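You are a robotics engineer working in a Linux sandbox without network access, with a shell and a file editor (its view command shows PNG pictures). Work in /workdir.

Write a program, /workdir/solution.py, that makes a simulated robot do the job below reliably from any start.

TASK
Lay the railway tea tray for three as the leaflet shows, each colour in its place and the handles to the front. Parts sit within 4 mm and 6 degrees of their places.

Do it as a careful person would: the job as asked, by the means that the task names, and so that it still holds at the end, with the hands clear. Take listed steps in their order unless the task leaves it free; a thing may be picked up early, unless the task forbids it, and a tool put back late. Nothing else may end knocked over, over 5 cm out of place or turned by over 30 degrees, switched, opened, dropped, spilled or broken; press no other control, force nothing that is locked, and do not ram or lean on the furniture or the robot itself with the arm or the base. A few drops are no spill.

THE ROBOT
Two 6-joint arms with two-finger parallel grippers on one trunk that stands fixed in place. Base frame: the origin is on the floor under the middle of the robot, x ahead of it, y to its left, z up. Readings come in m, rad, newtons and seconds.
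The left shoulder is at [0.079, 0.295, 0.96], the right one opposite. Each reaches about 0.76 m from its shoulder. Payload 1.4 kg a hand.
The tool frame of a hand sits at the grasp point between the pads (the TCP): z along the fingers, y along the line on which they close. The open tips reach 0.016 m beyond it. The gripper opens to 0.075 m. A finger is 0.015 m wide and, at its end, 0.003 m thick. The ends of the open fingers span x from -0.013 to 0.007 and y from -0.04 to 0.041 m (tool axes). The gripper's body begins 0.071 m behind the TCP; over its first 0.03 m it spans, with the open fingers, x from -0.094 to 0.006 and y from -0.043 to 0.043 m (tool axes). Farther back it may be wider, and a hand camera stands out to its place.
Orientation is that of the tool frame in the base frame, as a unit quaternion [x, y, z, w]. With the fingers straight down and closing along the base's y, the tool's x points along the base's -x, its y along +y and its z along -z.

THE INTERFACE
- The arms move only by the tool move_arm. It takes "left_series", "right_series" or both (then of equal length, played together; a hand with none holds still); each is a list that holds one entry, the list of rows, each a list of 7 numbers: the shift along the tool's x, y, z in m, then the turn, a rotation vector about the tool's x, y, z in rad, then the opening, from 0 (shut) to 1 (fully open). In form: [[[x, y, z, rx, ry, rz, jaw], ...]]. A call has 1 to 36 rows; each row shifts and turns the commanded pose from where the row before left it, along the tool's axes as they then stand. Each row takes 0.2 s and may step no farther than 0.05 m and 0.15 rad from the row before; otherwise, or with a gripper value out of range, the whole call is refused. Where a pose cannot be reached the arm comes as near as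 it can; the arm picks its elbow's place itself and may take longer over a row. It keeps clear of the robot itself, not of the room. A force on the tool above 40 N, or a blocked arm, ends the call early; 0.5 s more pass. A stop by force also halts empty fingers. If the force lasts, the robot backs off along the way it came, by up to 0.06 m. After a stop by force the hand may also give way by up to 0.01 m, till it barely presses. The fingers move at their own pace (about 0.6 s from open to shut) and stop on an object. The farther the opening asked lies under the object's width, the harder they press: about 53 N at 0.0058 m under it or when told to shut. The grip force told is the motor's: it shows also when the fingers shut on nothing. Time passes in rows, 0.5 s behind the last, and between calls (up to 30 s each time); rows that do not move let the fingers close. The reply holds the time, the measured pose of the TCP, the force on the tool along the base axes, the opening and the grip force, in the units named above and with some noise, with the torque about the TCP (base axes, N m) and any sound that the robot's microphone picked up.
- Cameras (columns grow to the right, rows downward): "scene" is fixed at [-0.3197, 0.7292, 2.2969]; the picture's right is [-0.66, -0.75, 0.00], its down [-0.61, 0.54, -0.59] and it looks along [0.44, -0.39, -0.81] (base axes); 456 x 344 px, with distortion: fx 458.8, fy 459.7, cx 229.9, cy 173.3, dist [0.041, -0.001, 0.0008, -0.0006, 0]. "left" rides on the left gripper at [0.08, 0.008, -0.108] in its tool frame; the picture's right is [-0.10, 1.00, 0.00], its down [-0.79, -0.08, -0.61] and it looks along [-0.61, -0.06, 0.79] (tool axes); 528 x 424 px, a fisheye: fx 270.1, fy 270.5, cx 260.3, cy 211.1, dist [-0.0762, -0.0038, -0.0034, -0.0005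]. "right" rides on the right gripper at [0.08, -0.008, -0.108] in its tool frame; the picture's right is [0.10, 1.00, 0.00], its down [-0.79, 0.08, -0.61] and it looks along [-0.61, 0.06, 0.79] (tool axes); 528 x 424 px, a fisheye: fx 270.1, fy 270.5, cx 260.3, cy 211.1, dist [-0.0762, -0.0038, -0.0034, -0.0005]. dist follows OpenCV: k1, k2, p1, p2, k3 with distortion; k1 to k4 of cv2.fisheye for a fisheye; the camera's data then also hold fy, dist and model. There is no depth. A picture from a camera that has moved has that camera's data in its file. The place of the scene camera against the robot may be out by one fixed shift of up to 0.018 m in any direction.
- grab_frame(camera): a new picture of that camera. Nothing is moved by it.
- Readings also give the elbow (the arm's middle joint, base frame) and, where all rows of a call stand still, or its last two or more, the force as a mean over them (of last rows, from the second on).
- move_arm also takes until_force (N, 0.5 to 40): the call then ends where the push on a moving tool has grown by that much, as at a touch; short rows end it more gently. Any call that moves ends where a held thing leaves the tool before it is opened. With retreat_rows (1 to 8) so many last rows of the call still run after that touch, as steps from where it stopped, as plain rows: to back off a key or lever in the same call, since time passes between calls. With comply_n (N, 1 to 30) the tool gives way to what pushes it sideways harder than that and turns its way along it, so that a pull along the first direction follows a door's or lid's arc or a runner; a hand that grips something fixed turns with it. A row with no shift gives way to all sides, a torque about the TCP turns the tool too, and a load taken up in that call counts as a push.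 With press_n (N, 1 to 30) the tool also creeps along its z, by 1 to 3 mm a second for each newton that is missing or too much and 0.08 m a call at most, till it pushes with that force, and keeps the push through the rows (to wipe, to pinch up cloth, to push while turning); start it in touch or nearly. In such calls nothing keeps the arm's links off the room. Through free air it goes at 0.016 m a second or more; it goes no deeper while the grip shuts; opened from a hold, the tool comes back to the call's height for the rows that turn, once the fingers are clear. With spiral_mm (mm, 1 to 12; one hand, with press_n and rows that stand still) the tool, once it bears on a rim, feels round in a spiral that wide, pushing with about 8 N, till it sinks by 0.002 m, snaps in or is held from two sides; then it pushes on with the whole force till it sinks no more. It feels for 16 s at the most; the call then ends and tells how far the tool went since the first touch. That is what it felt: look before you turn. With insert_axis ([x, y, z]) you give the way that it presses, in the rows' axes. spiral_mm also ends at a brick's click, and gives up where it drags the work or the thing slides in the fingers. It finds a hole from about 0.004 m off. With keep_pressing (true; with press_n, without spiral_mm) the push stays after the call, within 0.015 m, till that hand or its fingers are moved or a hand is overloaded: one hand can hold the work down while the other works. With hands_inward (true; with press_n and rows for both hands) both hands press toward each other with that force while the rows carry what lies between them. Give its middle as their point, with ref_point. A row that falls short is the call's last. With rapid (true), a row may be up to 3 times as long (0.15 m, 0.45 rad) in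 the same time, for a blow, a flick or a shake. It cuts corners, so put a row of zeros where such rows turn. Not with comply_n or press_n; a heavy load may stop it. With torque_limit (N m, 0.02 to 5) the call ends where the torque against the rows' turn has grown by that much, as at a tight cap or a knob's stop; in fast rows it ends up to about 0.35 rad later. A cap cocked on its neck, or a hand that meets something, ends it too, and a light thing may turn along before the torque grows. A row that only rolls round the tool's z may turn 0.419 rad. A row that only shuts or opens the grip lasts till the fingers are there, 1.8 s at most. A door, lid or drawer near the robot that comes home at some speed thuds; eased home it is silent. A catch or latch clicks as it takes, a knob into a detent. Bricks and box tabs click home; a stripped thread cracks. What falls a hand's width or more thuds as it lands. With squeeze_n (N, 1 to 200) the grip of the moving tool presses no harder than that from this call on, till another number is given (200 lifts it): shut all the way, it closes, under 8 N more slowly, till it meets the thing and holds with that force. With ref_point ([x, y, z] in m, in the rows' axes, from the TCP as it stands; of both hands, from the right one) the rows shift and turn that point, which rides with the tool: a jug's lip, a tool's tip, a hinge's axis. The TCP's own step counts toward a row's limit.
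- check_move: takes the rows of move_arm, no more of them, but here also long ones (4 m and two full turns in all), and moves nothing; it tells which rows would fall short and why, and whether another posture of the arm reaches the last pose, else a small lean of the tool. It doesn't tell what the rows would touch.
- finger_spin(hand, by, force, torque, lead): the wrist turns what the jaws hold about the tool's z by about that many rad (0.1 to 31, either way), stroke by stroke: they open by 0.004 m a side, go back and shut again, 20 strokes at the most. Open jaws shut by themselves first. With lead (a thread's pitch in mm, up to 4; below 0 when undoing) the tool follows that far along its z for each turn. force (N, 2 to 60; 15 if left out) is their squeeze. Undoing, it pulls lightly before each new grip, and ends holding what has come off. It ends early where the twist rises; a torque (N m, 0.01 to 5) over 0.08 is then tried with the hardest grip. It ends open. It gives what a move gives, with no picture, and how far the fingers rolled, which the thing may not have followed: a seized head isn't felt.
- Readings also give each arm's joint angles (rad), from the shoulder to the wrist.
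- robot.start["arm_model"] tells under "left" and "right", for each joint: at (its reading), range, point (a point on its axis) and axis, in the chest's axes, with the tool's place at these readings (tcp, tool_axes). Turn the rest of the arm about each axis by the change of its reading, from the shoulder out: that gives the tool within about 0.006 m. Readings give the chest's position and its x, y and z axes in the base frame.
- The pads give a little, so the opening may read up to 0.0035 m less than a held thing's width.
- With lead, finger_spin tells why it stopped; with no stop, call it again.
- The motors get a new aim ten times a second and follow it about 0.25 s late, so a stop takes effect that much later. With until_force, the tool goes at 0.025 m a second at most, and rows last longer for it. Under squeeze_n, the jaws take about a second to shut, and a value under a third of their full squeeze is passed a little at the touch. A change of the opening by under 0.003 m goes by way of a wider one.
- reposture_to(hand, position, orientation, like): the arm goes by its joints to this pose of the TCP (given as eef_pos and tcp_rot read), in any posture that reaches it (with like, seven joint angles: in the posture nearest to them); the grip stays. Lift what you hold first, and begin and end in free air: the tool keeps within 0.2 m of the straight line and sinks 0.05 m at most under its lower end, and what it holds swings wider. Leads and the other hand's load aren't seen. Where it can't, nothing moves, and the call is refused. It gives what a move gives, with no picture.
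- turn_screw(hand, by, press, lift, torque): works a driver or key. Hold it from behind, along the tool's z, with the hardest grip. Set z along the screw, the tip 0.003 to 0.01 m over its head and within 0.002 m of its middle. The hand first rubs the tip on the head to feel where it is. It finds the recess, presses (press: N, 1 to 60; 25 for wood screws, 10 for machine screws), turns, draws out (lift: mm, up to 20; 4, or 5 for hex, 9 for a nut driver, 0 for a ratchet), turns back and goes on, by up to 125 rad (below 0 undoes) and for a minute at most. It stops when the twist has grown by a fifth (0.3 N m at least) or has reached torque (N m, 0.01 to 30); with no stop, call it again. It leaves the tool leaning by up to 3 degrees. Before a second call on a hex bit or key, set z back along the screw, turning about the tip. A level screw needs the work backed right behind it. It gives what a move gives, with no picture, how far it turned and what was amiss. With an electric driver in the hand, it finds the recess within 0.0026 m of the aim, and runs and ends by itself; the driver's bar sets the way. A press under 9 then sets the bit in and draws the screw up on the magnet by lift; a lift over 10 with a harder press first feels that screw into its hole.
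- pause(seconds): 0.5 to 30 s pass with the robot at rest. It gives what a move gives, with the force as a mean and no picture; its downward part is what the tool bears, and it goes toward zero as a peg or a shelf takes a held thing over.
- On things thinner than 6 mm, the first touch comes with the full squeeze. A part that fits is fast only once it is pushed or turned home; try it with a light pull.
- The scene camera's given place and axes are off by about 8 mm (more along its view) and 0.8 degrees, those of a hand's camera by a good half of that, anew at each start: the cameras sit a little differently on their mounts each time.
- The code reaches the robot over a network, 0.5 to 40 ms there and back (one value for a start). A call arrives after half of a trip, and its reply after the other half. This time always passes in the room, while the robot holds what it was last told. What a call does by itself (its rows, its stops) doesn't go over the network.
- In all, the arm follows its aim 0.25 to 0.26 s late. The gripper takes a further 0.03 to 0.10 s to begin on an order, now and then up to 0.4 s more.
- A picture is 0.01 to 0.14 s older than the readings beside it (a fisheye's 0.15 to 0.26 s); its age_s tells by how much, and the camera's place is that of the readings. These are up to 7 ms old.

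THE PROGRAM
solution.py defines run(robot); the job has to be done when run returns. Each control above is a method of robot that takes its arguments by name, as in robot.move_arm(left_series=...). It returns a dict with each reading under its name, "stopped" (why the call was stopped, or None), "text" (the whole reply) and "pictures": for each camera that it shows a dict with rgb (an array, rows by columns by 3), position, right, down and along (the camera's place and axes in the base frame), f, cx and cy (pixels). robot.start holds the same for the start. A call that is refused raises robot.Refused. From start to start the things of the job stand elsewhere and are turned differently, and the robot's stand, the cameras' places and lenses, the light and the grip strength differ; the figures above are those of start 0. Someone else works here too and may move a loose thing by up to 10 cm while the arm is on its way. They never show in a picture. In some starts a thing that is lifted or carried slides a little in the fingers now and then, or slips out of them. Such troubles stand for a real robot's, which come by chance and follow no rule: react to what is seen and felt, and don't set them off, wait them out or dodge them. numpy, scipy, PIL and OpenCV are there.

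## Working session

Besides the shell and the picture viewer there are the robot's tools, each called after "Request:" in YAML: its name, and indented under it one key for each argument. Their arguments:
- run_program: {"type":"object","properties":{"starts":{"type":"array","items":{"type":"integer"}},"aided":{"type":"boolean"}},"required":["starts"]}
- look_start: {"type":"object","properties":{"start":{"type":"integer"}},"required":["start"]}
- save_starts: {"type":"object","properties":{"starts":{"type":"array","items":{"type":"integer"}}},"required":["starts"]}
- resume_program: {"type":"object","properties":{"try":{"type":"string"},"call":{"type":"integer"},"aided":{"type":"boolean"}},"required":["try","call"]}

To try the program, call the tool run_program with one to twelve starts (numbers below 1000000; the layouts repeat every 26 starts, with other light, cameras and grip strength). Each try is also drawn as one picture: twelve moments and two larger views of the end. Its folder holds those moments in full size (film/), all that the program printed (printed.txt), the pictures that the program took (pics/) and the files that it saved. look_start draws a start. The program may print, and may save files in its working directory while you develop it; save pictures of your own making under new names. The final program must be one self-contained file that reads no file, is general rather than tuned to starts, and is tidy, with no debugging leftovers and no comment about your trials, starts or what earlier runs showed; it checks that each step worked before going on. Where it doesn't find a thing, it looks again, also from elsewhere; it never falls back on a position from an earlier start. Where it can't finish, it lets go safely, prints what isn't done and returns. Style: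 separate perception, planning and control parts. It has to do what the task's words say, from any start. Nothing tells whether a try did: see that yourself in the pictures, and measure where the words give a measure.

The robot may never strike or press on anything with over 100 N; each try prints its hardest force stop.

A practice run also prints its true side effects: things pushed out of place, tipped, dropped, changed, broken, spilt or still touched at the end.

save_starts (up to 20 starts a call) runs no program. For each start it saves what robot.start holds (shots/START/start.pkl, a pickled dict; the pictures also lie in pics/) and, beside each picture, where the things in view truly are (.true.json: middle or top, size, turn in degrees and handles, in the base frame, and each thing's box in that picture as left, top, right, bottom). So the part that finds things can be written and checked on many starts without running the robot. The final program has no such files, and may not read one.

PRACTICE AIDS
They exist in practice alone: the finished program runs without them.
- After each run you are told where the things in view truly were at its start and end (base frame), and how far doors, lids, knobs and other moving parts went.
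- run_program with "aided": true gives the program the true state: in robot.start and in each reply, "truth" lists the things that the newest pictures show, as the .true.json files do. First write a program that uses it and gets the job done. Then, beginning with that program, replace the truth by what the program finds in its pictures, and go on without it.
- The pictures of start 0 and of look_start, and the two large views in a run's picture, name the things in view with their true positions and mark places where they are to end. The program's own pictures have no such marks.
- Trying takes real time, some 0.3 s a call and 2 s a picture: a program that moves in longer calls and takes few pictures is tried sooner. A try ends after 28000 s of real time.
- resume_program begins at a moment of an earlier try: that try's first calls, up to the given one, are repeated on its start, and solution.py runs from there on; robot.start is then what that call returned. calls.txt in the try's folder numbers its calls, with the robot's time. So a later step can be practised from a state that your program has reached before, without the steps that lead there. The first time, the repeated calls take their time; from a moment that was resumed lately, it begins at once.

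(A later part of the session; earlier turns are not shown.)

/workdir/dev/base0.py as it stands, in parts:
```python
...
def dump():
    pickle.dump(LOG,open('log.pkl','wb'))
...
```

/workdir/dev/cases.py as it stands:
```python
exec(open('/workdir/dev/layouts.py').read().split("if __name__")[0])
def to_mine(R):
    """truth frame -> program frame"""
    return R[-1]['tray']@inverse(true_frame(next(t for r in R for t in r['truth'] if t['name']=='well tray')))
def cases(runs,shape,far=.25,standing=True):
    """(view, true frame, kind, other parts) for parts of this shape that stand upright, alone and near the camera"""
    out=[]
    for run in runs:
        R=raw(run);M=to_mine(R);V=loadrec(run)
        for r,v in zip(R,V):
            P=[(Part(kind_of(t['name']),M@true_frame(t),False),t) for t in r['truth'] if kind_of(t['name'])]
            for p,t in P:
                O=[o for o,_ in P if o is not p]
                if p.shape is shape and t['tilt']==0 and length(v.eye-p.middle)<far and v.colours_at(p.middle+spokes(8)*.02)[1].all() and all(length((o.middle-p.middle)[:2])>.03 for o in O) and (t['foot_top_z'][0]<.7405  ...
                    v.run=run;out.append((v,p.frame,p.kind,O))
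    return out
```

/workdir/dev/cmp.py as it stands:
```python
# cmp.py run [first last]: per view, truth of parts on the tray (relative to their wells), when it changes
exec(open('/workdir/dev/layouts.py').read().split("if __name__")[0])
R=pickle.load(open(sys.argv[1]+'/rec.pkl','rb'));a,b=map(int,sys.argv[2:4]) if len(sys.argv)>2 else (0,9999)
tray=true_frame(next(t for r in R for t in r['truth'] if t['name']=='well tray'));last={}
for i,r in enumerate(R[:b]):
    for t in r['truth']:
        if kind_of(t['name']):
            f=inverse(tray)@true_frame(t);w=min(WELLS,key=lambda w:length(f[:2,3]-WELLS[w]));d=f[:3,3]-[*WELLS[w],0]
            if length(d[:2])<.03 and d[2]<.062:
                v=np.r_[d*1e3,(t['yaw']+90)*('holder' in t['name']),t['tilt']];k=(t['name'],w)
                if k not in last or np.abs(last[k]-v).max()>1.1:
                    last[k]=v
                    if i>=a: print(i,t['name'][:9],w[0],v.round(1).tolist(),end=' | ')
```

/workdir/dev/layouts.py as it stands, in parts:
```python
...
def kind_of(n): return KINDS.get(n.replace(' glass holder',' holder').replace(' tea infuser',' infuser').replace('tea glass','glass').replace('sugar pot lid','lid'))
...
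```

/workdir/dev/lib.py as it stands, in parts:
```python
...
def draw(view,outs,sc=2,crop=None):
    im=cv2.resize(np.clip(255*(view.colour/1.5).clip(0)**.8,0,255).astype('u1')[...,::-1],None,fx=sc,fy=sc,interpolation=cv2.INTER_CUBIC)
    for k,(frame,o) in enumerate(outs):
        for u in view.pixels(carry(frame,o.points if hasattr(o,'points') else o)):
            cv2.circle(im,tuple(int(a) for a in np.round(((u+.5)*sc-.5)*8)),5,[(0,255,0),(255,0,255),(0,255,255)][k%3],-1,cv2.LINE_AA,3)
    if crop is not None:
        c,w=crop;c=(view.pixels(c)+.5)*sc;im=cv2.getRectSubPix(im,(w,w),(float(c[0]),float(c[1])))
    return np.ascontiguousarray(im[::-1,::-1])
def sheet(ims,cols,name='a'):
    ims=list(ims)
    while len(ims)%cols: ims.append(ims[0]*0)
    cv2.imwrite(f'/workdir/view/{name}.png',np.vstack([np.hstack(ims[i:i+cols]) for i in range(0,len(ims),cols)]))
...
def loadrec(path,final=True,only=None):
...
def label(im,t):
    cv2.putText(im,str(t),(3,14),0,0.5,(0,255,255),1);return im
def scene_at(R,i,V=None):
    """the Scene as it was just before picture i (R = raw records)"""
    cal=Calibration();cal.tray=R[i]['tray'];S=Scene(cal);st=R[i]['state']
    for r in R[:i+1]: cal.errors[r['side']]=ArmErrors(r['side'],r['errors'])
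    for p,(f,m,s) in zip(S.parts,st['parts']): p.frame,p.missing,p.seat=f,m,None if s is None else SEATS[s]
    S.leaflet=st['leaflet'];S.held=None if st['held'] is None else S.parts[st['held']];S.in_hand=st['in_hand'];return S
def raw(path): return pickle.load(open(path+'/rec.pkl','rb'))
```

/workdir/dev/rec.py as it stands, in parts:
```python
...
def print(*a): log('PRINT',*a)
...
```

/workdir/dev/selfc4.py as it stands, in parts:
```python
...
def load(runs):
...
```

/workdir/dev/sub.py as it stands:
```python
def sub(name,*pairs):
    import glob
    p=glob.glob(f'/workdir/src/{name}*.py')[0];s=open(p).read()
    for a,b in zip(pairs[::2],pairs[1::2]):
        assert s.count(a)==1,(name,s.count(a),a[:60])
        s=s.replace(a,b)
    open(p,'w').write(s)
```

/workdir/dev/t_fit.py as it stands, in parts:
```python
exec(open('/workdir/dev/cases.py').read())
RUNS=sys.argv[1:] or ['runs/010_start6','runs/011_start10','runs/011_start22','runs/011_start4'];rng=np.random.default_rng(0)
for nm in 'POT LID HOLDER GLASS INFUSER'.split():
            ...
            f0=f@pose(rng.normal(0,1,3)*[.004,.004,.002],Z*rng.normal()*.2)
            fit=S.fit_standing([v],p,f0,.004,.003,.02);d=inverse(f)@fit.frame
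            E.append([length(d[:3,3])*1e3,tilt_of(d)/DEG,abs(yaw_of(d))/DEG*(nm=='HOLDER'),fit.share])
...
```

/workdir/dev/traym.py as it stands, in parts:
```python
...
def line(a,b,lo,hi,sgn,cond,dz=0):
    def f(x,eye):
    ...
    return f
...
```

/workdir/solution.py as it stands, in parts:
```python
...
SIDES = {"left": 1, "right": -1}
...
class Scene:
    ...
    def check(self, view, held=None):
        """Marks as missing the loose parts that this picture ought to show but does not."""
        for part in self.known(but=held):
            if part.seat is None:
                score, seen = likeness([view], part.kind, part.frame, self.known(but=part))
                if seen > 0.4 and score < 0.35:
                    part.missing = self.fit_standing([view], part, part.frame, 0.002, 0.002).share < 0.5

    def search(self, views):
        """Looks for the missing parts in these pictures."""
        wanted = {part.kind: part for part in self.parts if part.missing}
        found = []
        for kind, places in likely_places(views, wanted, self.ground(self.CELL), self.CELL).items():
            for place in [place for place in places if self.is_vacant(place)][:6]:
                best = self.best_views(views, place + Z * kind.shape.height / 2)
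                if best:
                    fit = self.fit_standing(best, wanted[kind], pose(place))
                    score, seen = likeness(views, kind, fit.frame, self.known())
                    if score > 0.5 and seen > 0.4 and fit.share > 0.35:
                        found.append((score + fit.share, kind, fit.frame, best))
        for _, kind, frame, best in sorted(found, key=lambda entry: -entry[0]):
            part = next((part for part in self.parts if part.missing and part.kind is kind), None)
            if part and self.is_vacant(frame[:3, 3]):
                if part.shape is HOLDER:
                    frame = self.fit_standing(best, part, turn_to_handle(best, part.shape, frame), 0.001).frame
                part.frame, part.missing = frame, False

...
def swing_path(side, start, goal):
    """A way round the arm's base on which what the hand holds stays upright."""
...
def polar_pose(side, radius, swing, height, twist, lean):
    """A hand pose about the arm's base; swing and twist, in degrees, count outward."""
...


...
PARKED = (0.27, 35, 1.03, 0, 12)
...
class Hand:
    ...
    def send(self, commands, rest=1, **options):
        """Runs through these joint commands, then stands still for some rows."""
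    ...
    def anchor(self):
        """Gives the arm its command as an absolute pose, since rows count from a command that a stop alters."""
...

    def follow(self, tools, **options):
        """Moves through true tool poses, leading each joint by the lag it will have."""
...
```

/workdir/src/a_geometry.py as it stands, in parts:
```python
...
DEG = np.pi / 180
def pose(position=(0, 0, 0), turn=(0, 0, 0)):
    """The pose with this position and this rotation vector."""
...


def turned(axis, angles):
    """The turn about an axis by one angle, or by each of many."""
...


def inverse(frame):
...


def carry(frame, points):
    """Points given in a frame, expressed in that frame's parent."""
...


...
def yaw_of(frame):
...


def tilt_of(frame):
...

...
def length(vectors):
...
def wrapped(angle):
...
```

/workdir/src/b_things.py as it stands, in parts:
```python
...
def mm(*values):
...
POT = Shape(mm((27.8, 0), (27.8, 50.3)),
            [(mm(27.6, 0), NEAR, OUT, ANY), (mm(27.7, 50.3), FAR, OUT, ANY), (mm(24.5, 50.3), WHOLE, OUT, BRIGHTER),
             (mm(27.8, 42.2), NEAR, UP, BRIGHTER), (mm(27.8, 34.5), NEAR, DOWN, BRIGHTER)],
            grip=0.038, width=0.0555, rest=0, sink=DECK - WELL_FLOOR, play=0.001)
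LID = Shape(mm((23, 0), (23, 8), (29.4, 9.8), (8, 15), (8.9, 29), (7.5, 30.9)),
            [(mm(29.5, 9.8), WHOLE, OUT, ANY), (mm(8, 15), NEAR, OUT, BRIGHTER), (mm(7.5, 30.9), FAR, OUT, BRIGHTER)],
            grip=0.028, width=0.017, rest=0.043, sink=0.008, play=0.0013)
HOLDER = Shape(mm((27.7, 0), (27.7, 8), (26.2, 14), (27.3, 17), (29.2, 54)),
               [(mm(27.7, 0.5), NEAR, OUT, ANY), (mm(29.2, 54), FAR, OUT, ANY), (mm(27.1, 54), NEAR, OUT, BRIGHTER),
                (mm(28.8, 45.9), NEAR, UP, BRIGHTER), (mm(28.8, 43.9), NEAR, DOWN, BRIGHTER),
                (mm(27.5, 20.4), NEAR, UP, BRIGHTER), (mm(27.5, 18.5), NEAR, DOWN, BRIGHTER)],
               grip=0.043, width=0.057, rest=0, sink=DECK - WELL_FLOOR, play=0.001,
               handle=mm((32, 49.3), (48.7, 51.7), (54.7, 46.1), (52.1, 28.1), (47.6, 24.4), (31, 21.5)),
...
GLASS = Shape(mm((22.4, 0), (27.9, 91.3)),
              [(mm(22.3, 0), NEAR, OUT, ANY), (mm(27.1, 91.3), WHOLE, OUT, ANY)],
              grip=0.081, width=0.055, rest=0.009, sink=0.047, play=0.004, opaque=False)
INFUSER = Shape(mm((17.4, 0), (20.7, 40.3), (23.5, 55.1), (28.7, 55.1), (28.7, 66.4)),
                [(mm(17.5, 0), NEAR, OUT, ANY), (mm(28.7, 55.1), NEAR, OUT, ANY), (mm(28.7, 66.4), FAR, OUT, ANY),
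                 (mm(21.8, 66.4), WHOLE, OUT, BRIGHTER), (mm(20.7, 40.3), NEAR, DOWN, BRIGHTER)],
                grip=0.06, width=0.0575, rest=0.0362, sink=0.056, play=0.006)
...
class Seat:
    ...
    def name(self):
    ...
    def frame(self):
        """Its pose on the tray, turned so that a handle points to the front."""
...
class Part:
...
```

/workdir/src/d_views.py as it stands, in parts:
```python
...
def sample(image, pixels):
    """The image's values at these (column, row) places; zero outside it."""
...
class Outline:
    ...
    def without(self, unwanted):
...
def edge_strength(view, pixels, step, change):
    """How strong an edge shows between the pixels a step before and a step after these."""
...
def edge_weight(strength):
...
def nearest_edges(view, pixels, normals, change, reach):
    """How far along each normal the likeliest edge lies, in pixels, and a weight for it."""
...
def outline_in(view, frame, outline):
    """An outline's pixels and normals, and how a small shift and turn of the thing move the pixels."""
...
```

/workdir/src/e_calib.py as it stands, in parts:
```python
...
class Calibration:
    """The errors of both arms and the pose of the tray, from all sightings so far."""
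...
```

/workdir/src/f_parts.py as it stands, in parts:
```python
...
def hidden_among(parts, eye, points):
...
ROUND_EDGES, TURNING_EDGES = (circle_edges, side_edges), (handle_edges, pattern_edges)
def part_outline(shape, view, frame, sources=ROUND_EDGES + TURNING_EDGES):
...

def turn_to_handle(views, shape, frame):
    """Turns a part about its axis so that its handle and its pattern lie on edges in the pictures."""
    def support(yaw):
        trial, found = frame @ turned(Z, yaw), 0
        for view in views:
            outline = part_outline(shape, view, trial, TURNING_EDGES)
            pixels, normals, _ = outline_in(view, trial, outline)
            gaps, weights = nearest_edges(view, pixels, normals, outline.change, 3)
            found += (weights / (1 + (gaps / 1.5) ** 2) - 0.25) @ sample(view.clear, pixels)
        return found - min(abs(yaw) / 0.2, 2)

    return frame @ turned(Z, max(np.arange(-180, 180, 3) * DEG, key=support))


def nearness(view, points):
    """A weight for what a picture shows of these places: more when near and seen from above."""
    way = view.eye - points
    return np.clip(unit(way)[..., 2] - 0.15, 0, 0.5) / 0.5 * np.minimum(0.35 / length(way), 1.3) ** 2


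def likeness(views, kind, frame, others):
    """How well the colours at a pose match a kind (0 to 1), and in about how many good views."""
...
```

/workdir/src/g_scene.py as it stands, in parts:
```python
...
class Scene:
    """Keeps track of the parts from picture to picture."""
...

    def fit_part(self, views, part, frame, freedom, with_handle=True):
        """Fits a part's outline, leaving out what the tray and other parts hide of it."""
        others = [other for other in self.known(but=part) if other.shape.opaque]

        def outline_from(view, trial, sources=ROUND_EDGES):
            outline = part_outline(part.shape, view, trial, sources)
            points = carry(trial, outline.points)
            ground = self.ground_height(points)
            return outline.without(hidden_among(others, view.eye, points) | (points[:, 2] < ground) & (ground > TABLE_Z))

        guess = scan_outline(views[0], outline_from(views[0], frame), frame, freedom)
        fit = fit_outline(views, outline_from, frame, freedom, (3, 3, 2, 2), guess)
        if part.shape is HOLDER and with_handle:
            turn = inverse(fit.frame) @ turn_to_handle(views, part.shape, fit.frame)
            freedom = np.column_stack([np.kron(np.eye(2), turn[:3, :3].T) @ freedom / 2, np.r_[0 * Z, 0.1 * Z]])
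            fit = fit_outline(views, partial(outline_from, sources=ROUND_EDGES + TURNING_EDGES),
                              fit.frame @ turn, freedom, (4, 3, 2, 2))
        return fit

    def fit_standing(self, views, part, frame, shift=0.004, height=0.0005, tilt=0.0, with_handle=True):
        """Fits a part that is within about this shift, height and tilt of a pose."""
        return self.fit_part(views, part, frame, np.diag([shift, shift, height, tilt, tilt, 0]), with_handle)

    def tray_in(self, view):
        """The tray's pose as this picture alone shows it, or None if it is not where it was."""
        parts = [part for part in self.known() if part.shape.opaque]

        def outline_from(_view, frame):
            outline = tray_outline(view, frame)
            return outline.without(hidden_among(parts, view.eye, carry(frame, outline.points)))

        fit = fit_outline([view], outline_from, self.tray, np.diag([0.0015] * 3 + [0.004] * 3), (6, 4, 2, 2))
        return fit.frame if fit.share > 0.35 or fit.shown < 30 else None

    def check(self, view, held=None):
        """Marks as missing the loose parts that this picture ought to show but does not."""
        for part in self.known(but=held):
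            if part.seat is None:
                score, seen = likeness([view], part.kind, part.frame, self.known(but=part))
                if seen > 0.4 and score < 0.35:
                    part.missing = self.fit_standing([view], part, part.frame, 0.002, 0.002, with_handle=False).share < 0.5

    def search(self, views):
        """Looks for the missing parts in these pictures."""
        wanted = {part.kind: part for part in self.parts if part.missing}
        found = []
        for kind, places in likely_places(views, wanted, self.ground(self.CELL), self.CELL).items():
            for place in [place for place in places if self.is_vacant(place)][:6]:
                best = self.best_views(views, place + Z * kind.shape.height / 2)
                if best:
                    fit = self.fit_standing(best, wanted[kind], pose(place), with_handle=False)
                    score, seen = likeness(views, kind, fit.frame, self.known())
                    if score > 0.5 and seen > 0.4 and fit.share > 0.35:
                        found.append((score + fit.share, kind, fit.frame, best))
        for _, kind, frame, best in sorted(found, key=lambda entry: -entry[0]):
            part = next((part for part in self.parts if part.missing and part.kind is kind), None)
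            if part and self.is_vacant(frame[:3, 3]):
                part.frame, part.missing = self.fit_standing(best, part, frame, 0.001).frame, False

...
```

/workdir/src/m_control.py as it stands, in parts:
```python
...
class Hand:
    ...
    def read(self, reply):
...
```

View /workdir/view/a.png

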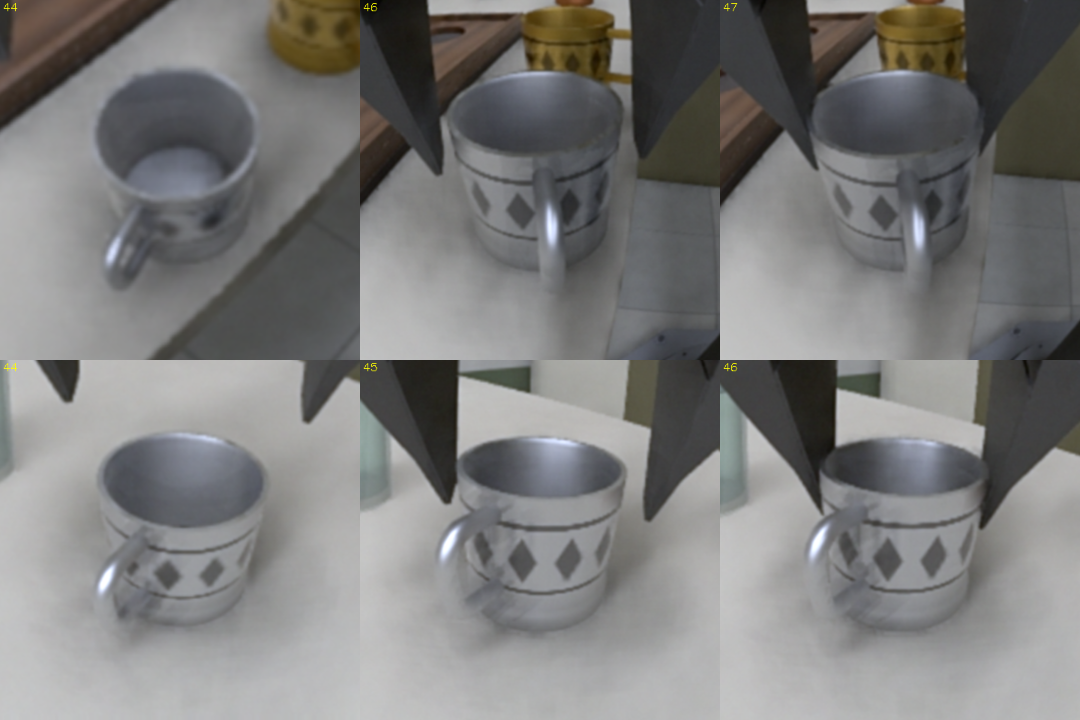

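```bash
cd /workdir && cat > dev/t_yaw.py <<'EOF'
exec(open('/workdir/dev/cases.py').read())
RUNS=sys.argv[1:] or ['runs/010_start6','runs/011_start10','runs/011_start22','runs/011_start4']
def sup(v,f,O,base):
    o=part_outline(HOLDER,v,f,(handle_edges,));o=o.without(hidden_among(O,v.eye,carry(f,o.points)))
    if not len(o.points): return np.zeros(3)
    px,nr,_=outline_in(v,f,o);g,w=nearest_edges(v,px,nr,o.change,2);c=sample(v.clear,px)
    t=nr[:,::-1]*[1,-1];ac=edge_strength(v,px,nr*1.5,o.change);al=edge_strength(v,px,t*1.5,o.change)
    return np.array([(w/(1+(g/1.5)**2)-base)@c,(edge_weight(ac)-edge_weight(al))@c,((ac-al)/(ac+al+.04))@c])
for run in RUNS:
    C=cases([run],HOLDER,.42,False);out={}
    for v,f,k,O in C:
        cal=Calibration();cal.tray=v.tray;S=Scene(cal);p=Part(k,f,False);S.parts=O+[p]
        if likeness([v],k,f,O)[1]<.3: continue
        f=S.fit_standing([v],p,f,.0015,.001,with_handle=False).frame
        s=np.array([sup(v,f@turned(Z,a*DEG),O,.22) for a in [0,*range(30,331,10)]]);m=s[0]-s[1:].max(0)
        out.setdefault((k.name[:3],'near' if length(v.eye-p.middle)<.2 else 'far','tray' if f[2,3]>.745 else 'tab'),[]).append(m)
    for k,m in sorted(out.items()): print(run[-7:],*k,len(m),'min',np.min(m,0).round(),'med',np.median(m,0).round(),'neg',(np.array(m)<0).sum(0))
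EOF
python dev/t_yaw.py
```

```text
_start6 bra far tab 12 min [-2. -2. -3.] med [13.  9. 14.] neg [1 1 1]
_start6 bra far tray 17 min [ 8. 12. 16.] med [12. 14. 20.] neg [0 0 0]
_start6 bra near tab 3 min [11. 13. 18.] med [14. 14. 19.] neg [0 0 0]
_start6 bra near tray 10 min [ 9. 13. 19.] med [12. 17. 24.] neg [0 0 0]
_start6 cop far tab 8 min [6. 2. 3.] med [17. 10. 16.] neg [0 0 0]
_start6 cop far tray 86 min [0. 5. 8.] med [ 9. 12. 17.] neg [0 0 0]
_start6 cop near tab 3 min [10. 11. 15.] med [10. 12. 18.] neg [0 0 0]
_start6 cop near tray 6 min [-1.  1.  2.] med [1. 3. 4.] neg [1 0 0]
_start6 sil far tab 9 min [3. 3. 4.] med [ 7.  9. 13.] neg [0 0 0]
_start6 sil far tray 27 min [-4. -2. -4.] med [ 8.  7. 10.] neg [1 1 1]
_start6 sil near tab 3 min [-1.  3.  5.] med [-0.  6.  8.] neg [2 0 0]
_start6 sil near tray 10 min [-0.  5.  8.] med [ 6. 12. 17.] neg [1 0 0]
start10 bra far tab 8 min [ 9.  6. 10.] med [15. 11. 18.] neg [0 0 0]
start10 bra near tab 6 min [2. 4. 6.] med [ 9.  9. 15.] neg [0 0 0]
start10 bra near tray 2 min [6. 1. 2.] med [11.  6. 10.] neg [0 0 0]
start10 cop far tab 8 min [10.  9. 14.] med [18. 12. 20.] neg [0 0 0]
start10 cop far tray 5 min [-3. -3. -5.] med [12. 10. 16.] neg [1 1 1]
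start10 cop near tab 6 min [4. 3. 5.] med [10. 10. 14.] neg [0 0 0]
start10 cop near tray 1 min [ 9. 11. 15.] med [ 9. 11. 15.] neg [0 0 0]
start10 sil far tab 8 min [-2. -2. -3.] med [ 9.  9. 12.] neg [1 1 1]
start10 sil far tray 10 min [ 3. -1. -2.] med [ 7. 10. 14.] neg [0 1 1]
start10 sil near tab 1 min [ 4.  9. 13.] med [ 4.  9. 13.] neg [0 0 0]
start10 sil near tray 19 min [ 1. -1. -1.] med [ 7.  7. 11.] neg [0 1 1]
start22 bra far tab 10 min [4. 3. 6.] med [12.  9. 15.] neg [0 0 0]
start22 bra far tray 6 min [ 7.  8. 12.] med [ 7. 14. 20.] neg [0 0 0]
start22 bra near tab 3 min [ 5.  9. 13.] med [ 5.  9. 13.] neg [0 0 0]
start22 bra near tray 5 min [ 8.  9. 14.] med [ 9. 11. 16.] neg [0 0 0]
start22 cop far tab 8 min [ -0.  -6. -10.] med [11.  8. 12.] neg [1 3 3]
start22 cop far tray 4 min [11.  9. 15.] med [14. 11. 17.] neg [0 0 0]
start22 cop near tab 6 min [2. 2. 3.] med [ 6. 10. 14.] neg [0 0 0]
start22 cop near tray 3 min [2. 2. 2.] med [3. 5. 6.] neg [0 0 0]
start22 sil far tab 6 min [8. 5. 8.] med [10.  9. 13.] neg [0 0 0]
start22 sil far tray 4 min [-1.  8. 11.] med [ 5.  9. 13.] neg [1 0 0]
start22 sil near tab 3 min [2. 4. 6.] med [ 2.  6. 10.] neg [0 0 0]
start22 sil near tray 2 min [12. 10. 16.] med [13. 12. 17.] neg [0 0 0]
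_start4 bra far tab 2 min [14.  9. 14.] med [16. 11. 17.] neg [0 0 0]
_start4 cop far tab 12 min [-2. -6. -9.] med [11.  5.  7.] neg [1 3 2]
_start4 cop near tab 1 min [ 7. 15. 20.] med [ 7. 15. 20.] neg [0 0 0]
_start4 sil far tab 30 min [-8. -3. -4.] med [5. 6. 8.] neg [1 1 1]
_start4 sil near tab 2 min [2. 4. 5.] med [3. 4. 6.] neg [0 0 0]
```

```bash
cd /workdir && python - <<'EOF'
exec(open('dev/sub.py').read())
s=open('src/f_parts.py').read()
a=s.index('def turn_to_handle');b=s.index('def nearness')
s=s[:a]+'''def turn_to_handle(views, outline_from, frame, most):
    """The turn about its axis that lays a part's handle and pattern along edges in the pictures."""
    def support(yaw):
        trial, found = frame @ turned(Z, yaw), 0
        for view in views:
            outline = outline_from(view, trial)
            pixels, normals, _ = outline_in(view, trial, outline)
            across, along = (edge_strength(view, pixels, 1.5 * step, outline.change)
                             for step in (normals, normals[:, ::-1] * [1, -1]))
            found += ((across - np.abs(along)) / (np.abs(across) + np.abs(along) + 0.04)).sum()
        return found - 8 * min(abs(yaw) / 0.4, 1)

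    return turned(Z, max(np.arange(-most, most, 1.5 * DEG), key=support))


'''+s[b:]
open('src/f_parts.py','w').write(s)
sub('g_','''    def fit_part(self, views, part, frame, freedom, with_handle=True):
        """Fits a part's outline, leaving out what the tray and other parts hide of it."""''','''    def fit_part(self, views, part, frame, freedom, yaw):
        """Fits what the tray and other parts leave in view of a part; its handle is sought within this yaw."""''',
'''        if part.shape is HOLDER and with_handle:
            turn = inverse(fit.frame) @ turn_to_handle(views, part.shape, fit.frame)
''','''        if part.shape is HOLDER and yaw:
            turn = turn_to_handle(views, partial(outline_from, sources=TURNING_EDGES), fit.frame, yaw)
''','tilt=0.0, with_handle=True):','tilt=0.0, yaw=0.0):','this shift, height and tilt of','this shift, height, tilt and yaw of','tilt, tilt, 0]), with_handle)','tilt, tilt, 0]), yaw)','0.002, 0.002, with_handle=False)','0.002, 0.002)','pose(place), with_handle=False)','pose(place))','best, part, frame, 0.001).frame','best, part, frame, 0.001, yaw=np.pi).frame')
EOF
sed -i 's/S.fit_standing(\[v\],p,f0,.004,.003,.02)/S.fit_standing([v],p,f0,.004,.003,.02,np.pi)/g' dev/t_fit.py; python dev/t_fit.py | grep -v "sugar pot"
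cat > dev/t_held.py <<'EOF'
exec(open('/workdir/dev/cases.py').read())
def centre(shape,f):
    """middle of the bounding box, as the truth gives it"""
    h={POT:.052,LID:.033,HOLDER:.056,GLASS:.092,INFUSER:.067}[shape];return carry(f,[.0145*(shape is HOLDER),0,h/2])
def against(p,f,r,M):
    T=[t for t in r['truth'] if kind_of(t['name']) is p.kind];c=centre(p.shape,f)
    if not T: return None
    t=min(T,key=lambda t:length(carry(M,t['centre'])-c))
    return np.r_[(c-carry(M,t['centre']))*1e3,tilt_of(f)/DEG,t['tilt'],wrapped(yaw_of(f)-yaw_of(M)-(t['yaw']-90)*DEG)/DEG*(p.shape is HOLDER)]
if __name__=='__main__':
  for run in sys.argv[1:]:
    R=raw(run);M=to_mine(R);V=loadrec(run,False);E={};ih=None
    for i,r in enumerate(R):
        if not r['state'] or r['state']['held'] is None: ih=None;continue
        S=scene_at(R,i);p=S.held;v=V[i];ih=S.in_hand if ih is None else ih
        fit=S.fit_held(v,p,ih);ih=inverse(v.tool)@fit.frame;e=against(p,fit.frame,r,M)
        if e is None: continue
        e=np.r_[e,fit.share];E.setdefault(p.kind.name.split()[-1],[]).append(e)
        if length(e[:3])>3 or abs(e[3]-e[4])>3 or abs(e[5])>2.5 or e[6]<.5: print(run[-7:],i,p.kind.name,e)
    for k,e in E.items(): e=np.array(e);e[:,3]-=e[:,4];e=np.delete(e,4,1);print('  ',k,len(e),e.mean(0),e.std(0))
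EOF
python - <<'EOF'
exec(open('/workdir/dev/sub.py').read())
sub('g_','''    def tray_in(self, view):''','''    def fit_held(self, view, part, in_hand):
        """Fits a part that may have slid or swung between the fingers from this pose in the tool frame."""
        axes, pivot = in_hand[:3, :3], inverse(in_hand)[:3, 3]
        freedom = [[*shift, 0, 0, 0] for shift in axes * mm([3], [0.6], [3])]
        freedom += [[*np.cross(pivot, turn), *turn] for turn in axes * [[0.02], [0.1], [0.02]]]
        return self.fit_part([view], part, view.tool @ in_hand, np.transpose(freedom), 15 * DEG)

    def tray_in(self, view):''')
EOF
python dev/t_held.py runs/010_start6 runs/011_start10 runs/011_start22
```

```text
POT 14 0.04s err/tilt/yaw/share 5,50,95% [[0.4, 1.06, 3.61], [0.05, 0.16, 0.24], [0.0, 0.0, 0.0], [0.73, 0.79, 0.87]] wrong [0.09 0.2  0.33]
LID 8 0.02s err/tilt/yaw/share 5,50,95% [[1.21, 2.29, 2.79], [0.2, 0.87, 1.48], [0.0, 0.0, 0.0], [0.8, 0.86, 0.97]] wrong [0.08 0.2  0.37]
HOLDER 40 0.63s err/tilt/yaw/share 5,50,95% [[0.67, 1.29, 2.61], [0.05, 0.22, 0.65], [0.03, 0.37, 0.72], [0.61, 0.75, 0.83]] wrong [0.1  0.19 0.25]
GLASS 32 0.03s err/tilt/yaw/share 5,50,95% [[0.51, 1.57, 2.28], [0.15, 0.52, 0.98], [0.0, 0.0, 0.0], [0.64, 0.82, 0.92]] wrong [0.18 0.37 0.52]
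INFUSER 31 0.05s err/tilt/yaw/share 5,50,95% [[0.31, 1.3, 1.99], [0.11, 0.28, 0.86], [0.0, 0.0, 0.0], [0.77, 0.86, 0.94]] wrong [0.14 0.27 0.58]
_start6 32 sugar pot [-0.32 -2.81  1.08  2.89  2.    0.    0.81]
_start6 39 lid [ 0.67  2.75  1.71  0.63  0.   -0.    0.88]
_start6 114 glass [-2.9  -0.98  0.87  2.11  1.   -0.    0.66]
_start6 115 glass [-2.58  0.2   1.68  1.63  1.   -0.    0.88]
_start6 117 glass [-2.44 -0.12  1.78  1.14  1.   -0.    0.89]
_start6 118 glass [-2.93 -0.69  0.14  3.01  3.   -0.    0.67]
_start6 120 glass [-3.14 -0.7   1.92  7.67  3.   -0.    0.51]
_start6 121 glass [-0.77  0.27  2.93  6.86  2.   -0.    0.78]
_start6 122 glass [-1.95 -0.81 -0.06  7.35  3.   -0.    0.55]
_start6 123 glass [-2.71 -0.38  2.77  4.27  3.   -0.    0.79]
_start6 154 glass [-1.39  0.52  3.87  2.84  2.   -0.    0.91]
_start6 156 glass [-2.14 -3.17 -1.83  0.85  1.   -0.    0.83]
_start6 310 green infuser [-0.43  2.06 -2.59  1.63  2.    0.    0.64]
_start6 312 green infuser [-0.13  1.57 -3.04  3.38  3.    0.    0.66]
_start6 314 green infuser [-0.8   5.02 -2.2   2.12  4.    0.    0.45]
_start6 315 green infuser [-0.01  3.86  0.75  2.11  2.    0.    0.54]
_start6 316 green infuser [-0.58  4.73 -3.31  0.53  1.    0.    0.64]
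_start6 317 green infuser [-0.8   3.9   0.96  1.53  2.    0.    0.77]
_start6 318 green infuser [-1.51  4.52 -0.7   0.45  2.    0.    0.57]
_start6 319 green infuser [-1.02  4.77  1.11  2.05  1.    0.    0.8 ]
_start6 320 green infuser [-2.08  5.44 -0.44  1.9   1.    0.    0.55]
   pot 5 [-0.74 -1.04  0.98  0.15  0.    0.8 ] [0.56 0.94 0.56 0.42 0.   0.03]
   lid 5 [0.43 0.82 0.58 0.14 0.   0.87] [0.65 1.07 0.76 0.38 0.   0.05]
   holder 30 [-0.14 -0.04  0.88  0.01  0.03  0.69] [0.65 0.57 0.49 0.41 0.35 0.08]
   glass 24 [-1.45 -0.27  1.05  1.08  0.    0.8 ] [1.1  1.24 1.28 1.46 0.   0.11]
   infuser 22 [ 0.05  2.51 -0.39  0.01  0.    0.71] [0.94 1.54 1.37 0.68 0.   0.11]
start10 25 sugar pot [-3.32 -1.44  0.16  0.21  0.   -0.    0.88]
start10 26 sugar pot [-2.79 -1.79  1.34  1.73  2.   -0.    0.85]
start10 27 sugar pot [-2.55 -2.55  1.59  3.68  4.   -0.    0.65]
start10 28 sugar pot [-2.94 -2.75  2.34  7.86  8.   -0.    0.81]
start10 29 sugar pot [-2.41 -2.68  1.78  2.77  3.   -0.    0.76]
start10 44 silver holder [-4.47 -1.02  1.57  0.15  0.   -0.14  0.85]
start10 90 copper holder [-1.08 -3.39  0.04  1.58  2.    0.63  0.79]
start10 98 copper holder [-1.73 -2.44  0.26  1.54  1.    0.33  0.67]
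start10 116 glass [-2.    0.74  2.18  0.44  0.    0.    0.68]
   pot 5 [-2.8  -2.24  1.44 -0.15  0.    0.79] [0.32 0.53 0.72 0.19 0.   0.08]
   lid 5 [ 0.96  0.    0.47 -0.56  0.    0.77] [0.43 0.98 1.29 1.03 0.   0.04]
   holder 38 [-0.86 -0.22  0.6  -0.05  0.14  0.79] [0.95 1.3  0.69 0.41 0.37 0.05]
   glass 10 [-1.3   0.55  1.29  0.07  0.    0.77] [0.86 0.68 0.59 0.41 0.   0.1 ]
   infuser 10 [-1.03  0.85  0.2   0.32  0.    0.78] [0.45 0.42 0.65 0.15 0.   0.05]
start22 84 glass [-2.79  3.42 -4.84  9.8   1.   -0.    0.45]
start22 89 glass [-2.02 -2.33  5.89  3.26  0.    0.    0.73]
start22 101 glass [-0.7  -3.    2.06  2.56  2.    0.    0.83]
   pot 5 [-0.81 -0.5   1.18  0.01  0.    0.84] [0.44 0.62 0.67 0.23 0.   0.05]
   lid 5 [0.1  1.09 0.1  0.72 0.   0.77] [0.24 0.69 0.5  0.8  0.   0.06]
   holder 19 [-0.1  -0.23  0.21  0.19  0.05  0.74] [0.78 0.68 0.89 0.26 0.27 0.06]
   glass 15 [-1.04 -0.14  0.6   1.39  0.    0.83] [0.89 1.8  2.12 2.23 0.   0.13]
   infuser 21 [-0.56 -0.11 -0.18 -0.03  0.    0.81] [0.66 0.6  0.67 0.32 0.   0.05]
```

```bash
cd /workdir && cut -c1-170 runs/011_start10/log.txt | sed -n 1,14p; cat > dev/ovh.py <<'EOF'
# ovh.py run views...: refit the held part and overlay
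exec(open('/workdir/dev/lib.py').read())
run=sys.argv[1];R=raw(run);ims=[];items=list(map(int,sys.argv[2:]));V=loadrec(run,False,items)
for i in items:
    S=scene_at(R,i);p=S.held;v=V[i];fit=S.fit_held(v,p,S.in_hand);p.frame=fit.frame
    ims.append(label(draw(v,[(p.frame,part_outline(p.shape,v,p.frame))],length(v.eye-p.middle)*(8.5 if p.shape is GLASS else 12),(p.middle+Z*.005,400)),'%d %.2f tilt %.1f'%(i,fit.share,tilt_of(p.frame)/DEG)))
sheet(ims,min(4,len(ims)))
EOF
python dev/ovh.py runs/011_start22 83 84 89 101
```

```text
[  76 #50 v21] ===== sugar pot (back well) right lean 46 cost 4.6 True [ 618.3 -371.7] [626.5   7. ]
[  95 #56 v23] aim [-3.   0.2 -0.1] share 0.78 [64.4 79.2]
[  98 #59 v24] aim [-0.5 -0.   0. ] share 0.70 [58.6  7.9]
[ 101 #61 v24] opening 55.0 [0.9 0.2 0.5]
[ 101 #62 v25] held [27.5  0.  25.7] change [-0.6  0.   0.4] axis [-2.4 -0.3] share 0.86
[ 104 #64 v26] held [27.3 -0.  25.8] change [ 0.1 -0.   0.1] axis [-0.7 -0.5] share 0.92
[ 108 #66 v27] held [27.5  0.  26. ] change [-0.   0.1 -0.3] axis [1.5 0.6] share 0.84
[ 110 #68 v28] held [27.3 -0.1 26. ] change [ 0.2 -0.   0.1] axis [4.4 3.2] share 0.86
[ 111 #69 v28] tray [-1.5 -1.   1.4] hover [-3.3 -1.7 -5.8]
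[ 123 #78 v28] settled [-3.3 -2.2 -5.5] down [-1.2 -0.9  1. ] [ 3.9  1.8 -0.4]
[ 123 #79 v29] held [27.8 -0.1 25.5] change [-0.5 -0.4  0.1] axis [0.5 0.3] share 0.88
[ 123 #79 v29] seen [-1.8 -1.3  1. ] high 1.3
[ 126 #82 v30] confirm [-1.4 -1.1 -0.4] [  -0.2   -0.1 -150. ] share 0.83
[ 128 #83 v30] ===== lid (back well) left lean 46 cost 3.0 True [452.2 283.7] [626.5   7. ]
```

View /workdir/view/a.png

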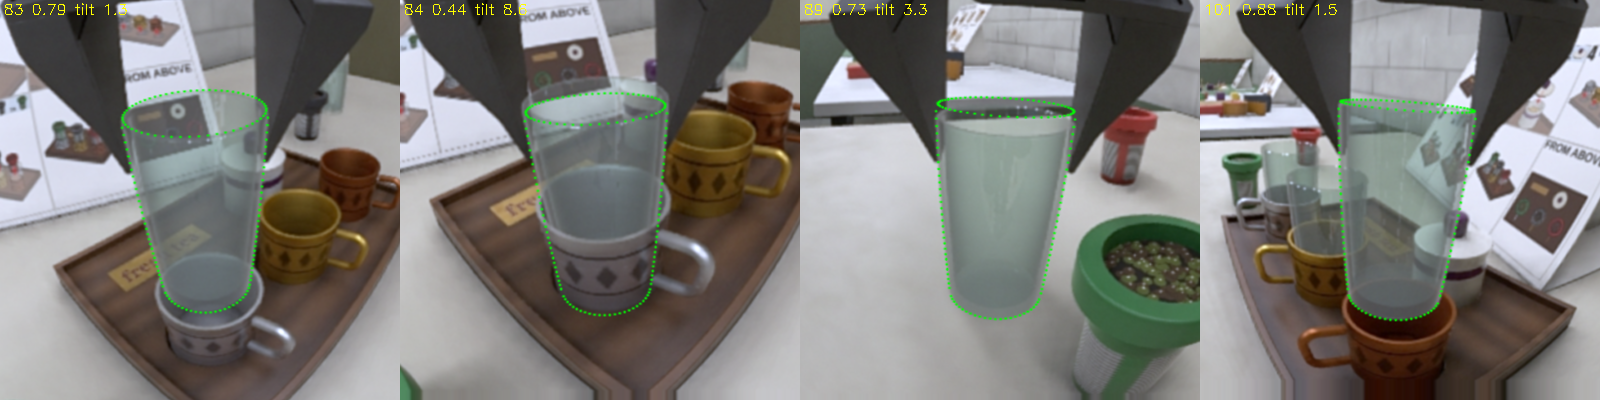

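```bash
cd /workdir && python - <<'EOF'
import pickle,numpy as np
np.set_printoptions(precision=1,suppress=True,linewidth=200,floatmode='fixed')
M=pickle.load(open('runs/011_start10/mov.pkl','rb'))
for m in M:
    if 67<=m['n']<=78 or 132<=m['n']<=143: print(m['n'],len(m['cs']),'dq',(m['q1']-m['q0'])*1e3,'lag',(m['cs'][-1]-m['q1'])*1e3)
EOF
python dev/cmp.py runs/011_start22 100 200 | tr '|' '\n' | tail -22
```

```text
67 6 dq [   4.4  287.0 -123.1  -94.3  -16.0   -6.8] lag [  2.3   7.5 -18.1  -9.2  -0.3  -3.2]
69 3 dq [ -7.1 -10.4  61.2 -64.2  12.6   0.2] lag [ -1.8 -32.0  15.8 -25.2   7.8   0.6]
70 1 dq [ -1.2 -10.5  21.2 -17.7   3.4  -0.6] lag [ -2.1 -33.5   3.8 -23.6   6.1   3.2]
71 1 dq [ 0.2 -2.6 -2.2  5.3 -1.0  2.5] lag [ -0.6 -32.3 -16.7 -11.4  -1.3   3.3]
72 1 dq [ 2.3  2.3 -1.0 -6.3 -1.9  0.3] lag [ -1.3 -16.9 -25.4  -8.8  -2.2   2.1]
73 1 dq [ -0.8  -1.5 -31.4  28.8   1.5  -0.2] lag [  0.8 -16.8  -2.8 -22.0  -4.1   0.9]
74 1 dq [  2.4   2.3  38.7 -34.7  -0.8  -2.0] lag [ -0.4 -13.9  -9.6 -13.4  -4.6   2.0]
75 1 dq [-0.1  1.9 -5.2  3.8 -0.8  2.3] lag [  0.7 -19.7 -20.5  10.6  -4.5   1.8]
76 1 dq [  0.8  -2.6 -19.3  30.8  -2.1  -1.4] lag [  0.8 -21.3 -12.1 -15.0  -2.6   1.6]
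77 1 dq [  1.0  -3.7  29.5 -32.6  -0.5   2.2] lag [  0.6 -18.6 -14.7  -8.6   4.4   0.2]
78 14 dq [  -2.4  -71.7  202.4 -203.9    2.5   -1.5] lag [  1.4 -20.5  16.8 -26.1   7.2   2.6]
132 7 dq [ -22.4  238.2  104.1 -244.2   35.5   17.5] lag [ -7.8  11.0   0.1 -28.6   5.1   2.8]
134 4 dq [  2.9  35.6  -2.7 -47.1  -7.9  15.5] lag [ -2.1   7.9 -14.2 -21.2  -9.6   5.1]
135 1 dq [-2.0 -2.5 -2.2 23.5  1.1 -0.6] lag [ -1.3 -21.6 -19.2 -10.2 -16.4   3.6]
136 1 dq [  0.5  -1.1 -12.5  -7.5 -11.6   0.6] lag [ -2.8 -21.9 -11.8 -18.7 -11.6   2.5]
137 1 dq [ -1.8  -1.3  18.3 -13.3  13.9   0.1] lag [ -1.9 -21.1  -4.4 -14.0  -1.0   0.4]
138 1 dq [ 0.9  1.1 -2.4  5.5 -4.2  0.2] lag [ -2.8 -13.3 -15.5   5.2  -8.8  -1.9]
139 1 dq [ -0.3   0.5 -11.0  15.0  -4.0   1.1] lag [ -2.6 -14.1 -13.1 -11.5  -9.7  -5.3]
140 1 dq [ -0.5  -1.5  10.8 -16.4   1.2  -5.3] lag [ -2.1 -14.1  -5.6 -10.9 -11.8  -3.7]
141 1 dq [ 0.3  0.6 -0.9  0.8 -0.7  2.2] lag [ -2.5  -8.5 -14.5  -7.4 -12.9   1.4]
142 1 dq [ 0.4  0.7 -9.2  4.7 -5.0  0.7] lag [ -2.9  -7.6 -12.8 -12.2  -9.1   1.9]
143 14 dq [  15.8    8.1   91.6 -168.2  -25.6  -12.2] lag [  4.0 -22.3  11.0 -16.2  -6.2  -8.3]
102 tea glass r [-1.0, 2.0, 19.0, 0.0, 1.0] 
 111 silver gl l [0.5, 0.0, 10.0, 0.0, 2.0] 
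 111 tea glass l [3.0, 0.0, 18.0, -0.0, 3.0] 
 112 silver gl l [-0.5, 0.0, 10.0, 0.0, 0.0] 
 112 tea glass l [-2.0, 0.0, 19.0, -0.0, 0.0] 
 113 green tea l [-1.0, 1.0, 56.0, 0.0, 1.0] 
 122 black tea m [-1.0, 0.0, 56.0, 0.0, 1.0] 
 138 red tea i r [-1.0, 1.0, 55.0, -0.0, 1.0] 
 
```

```bash
cd /workdir && cat > dev/probe3.py <<'EOF'

def run(robot):
    import pickle
    cal=Calibration();out=[];rng=np.random.default_rng(2)
    hands={s:Hand(robot,s,cal) for s in SIDES}
    for s,h in hands.items(): h.follow(swing_path(s,h.aim,polar_pose(s,*PARKED)),rest=2);h.anchor()
    for s,h in hands.items():
        h.follow(swing_path(s,h.aim,polar_pose(s,.6 if s=='right' else .5,12,.92,0,46 if s=='right' else 20)),rest=2)
        c0=h.command.copy()
        def go(tag,cs,**k): h.send(cs,**k);out.append((s,tag,h.command.copy(),h.joints.copy(),np.array(h.angles)))
        sg=np.array([1,1,-1,1,1,1.])
        for k in [*range(0,25),*range(25,-15,-1)]: go('stair',[c0+sg*k*.003],rest=0)
        for j in (2,3):
            for k in [*range(-15,10)]: go('one%d'%j,[c0-sg*.045+np.eye(6)[j]*sg*(k+15)*.003],rest=0)
        for rows in (1,2,4):
          for k in range(8):
            c=c0+rng.normal(0,.002,6)
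            go('rep%d'%rows,[c-sg*.06,c-sg*.06,*[c-sg*.06*(1-(i+1)/rows) for i in range(rows)]],rest=0)
        h.follow(swing_path(s,h.aim,polar_pose(s,*PARKED)),rest=2)
    pickle.dump(out,open('probe.pkl','wb'))
EOF
cat src/*.py dev/probe3.py > solution.py
```

```text
(no output)
```

Request:
run_program:
  starts: [10]
  aided: true

```text
start 10: the program ran to its end; ended at 266 s after 286 calls; force stops 0; side effects: none; picture: runs/014_start10/film.png
truly, at the start (base frame, m): silver glass holder middle [0.462, -0.162, 0.768], turned -63.0 degrees; tea glass middle [0.821, 0.33, 0.786], turned -129.0 degrees; green tea infuser middle [0.469, 0.48, 0.773], turned -60.0 degrees; brass glass holder middle [0.403, 0.133, 0.768], turned 101.0 degrees; tea glass middle [0.556, 0.328, 0.786], turned -80.0 degrees; black tea infuser middle [0.58, -0.186, 0.773], turned -1.0 degrees; copper glass holder middle [0.492, -0.273, 0.768], turned 95.0 degrees; tea glass middle [0.4, 0.021, 0.786], turned 86.0 degrees; red tea infuser middle [0.645, 0.421, 0.773], turned 2.0 degrees; sugar pot middle [0.613, -0.373, 0.766], turned 104.0 degrees; sugar pot lid middle [0.448, 0.28, 0.756], turned -58.0 degrees
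truly, at the end (base frame, m): silver glass holder middle [0.462, -0.162, 0.768], turned -63.0 degrees; tea glass middle [0.821, 0.33, 0.786], turned -129.0 degrees; green tea infuser middle [0.469, 0.48, 0.773], turned -60.0 degrees; brass glass holder middle [0.403, 0.133, 0.768], turned 101.0 degrees; tea glass middle [0.556, 0.328, 0.786], turned -80.0 degrees; black tea infuser middle [0.58, -0.186, 0.773], turned -1.0 degrees; copper glass holder middle [0.492, -0.273, 0.768], turned 95.0 degrees; tea glass middle [0.4, 0.021, 0.786], turned 86.0 degrees; red tea infuser middle [0.645, 0.421, 0.773], turned 2.0 degrees; sugar pot middle [0.613, -0.373, 0.766], turned 104.0 degrees; sugar pot lid middle [0.448, 0.28, 0.756], turned -58.0 degrees
```

```bash
cd /workdir && cat > dev/plot.py <<'EOF'
import numpy as np,cv2
COL=[(0,0,220),(0,150,0),(220,0,0),(0,150,200),(200,0,200),(150,150,0),(0,0,0)]
def plot(series,title='',w=500,h=280,lines=True):
    im=np.full((h,w,3),255,'u1');A=np.vstack([np.c_[x,y] for x,y in series]);lo,hi=A.min(0),A.max(0);sp=np.maximum(hi-lo,1e-9)
    P=lambda x,y:(int(35+(x-lo[0])/sp[0]*(w-45)),int(h-20-(y-lo[1])/sp[1]*(h-40)))
    for ax in (0,1):
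        st=10**np.floor(np.log10(sp[ax]/2.5));st*=1 if sp[ax]/st<8 else 2 if sp[ax]/st<16 else 5
        for t in np.arange(np.ceil(lo[ax]/st),hi[ax]/st)*st:
            a,b=(P(t,lo[1]),P(t,hi[1])) if ax==0 else (P(lo[0],t),P(hi[0],t));cv2.line(im,a,b,(225,)*3);cv2.putText(im,'%g'%round(t,6),(a[0]-8,h-5) if ax==0 else (2,a[1]+4),0,.36,(0,0,0))
    for k,(x,y) in enumerate(series):
        pts=[P(*p) for p in zip(x,y)]
        for p in pts: cv2.circle(im,p,2,COL[k%7],-1)
        if lines: cv2.polylines(im,[np.array(pts)],False,COL[k%7])
    cv2.putText(im,title,(40,13),0,.45,(0,0,0));return im
EOF
python - <<'EOF'
exec(open('/workdir/dev/lib.py').read());exec(open('/workdir/dev/plot.py').read())
P=pickle.load(open('runs/014_start10/probe.pkl','rb'));ims=[]
for j in range(6):
  for s in SIDES:
    D=[p for p in P if p[0]==s];c=np.array([p[2][j] for p in D]);q=np.array([p[3][j] for p in D]);x=np.arange(len(D))
    ims.append(plot([(x,(c-c[0])*1e3),(x,(q-c[0])*1e3)],f'{s} j{j}',750,220))
sheet(ims,2)
EOF
```

```text
(no output)
```

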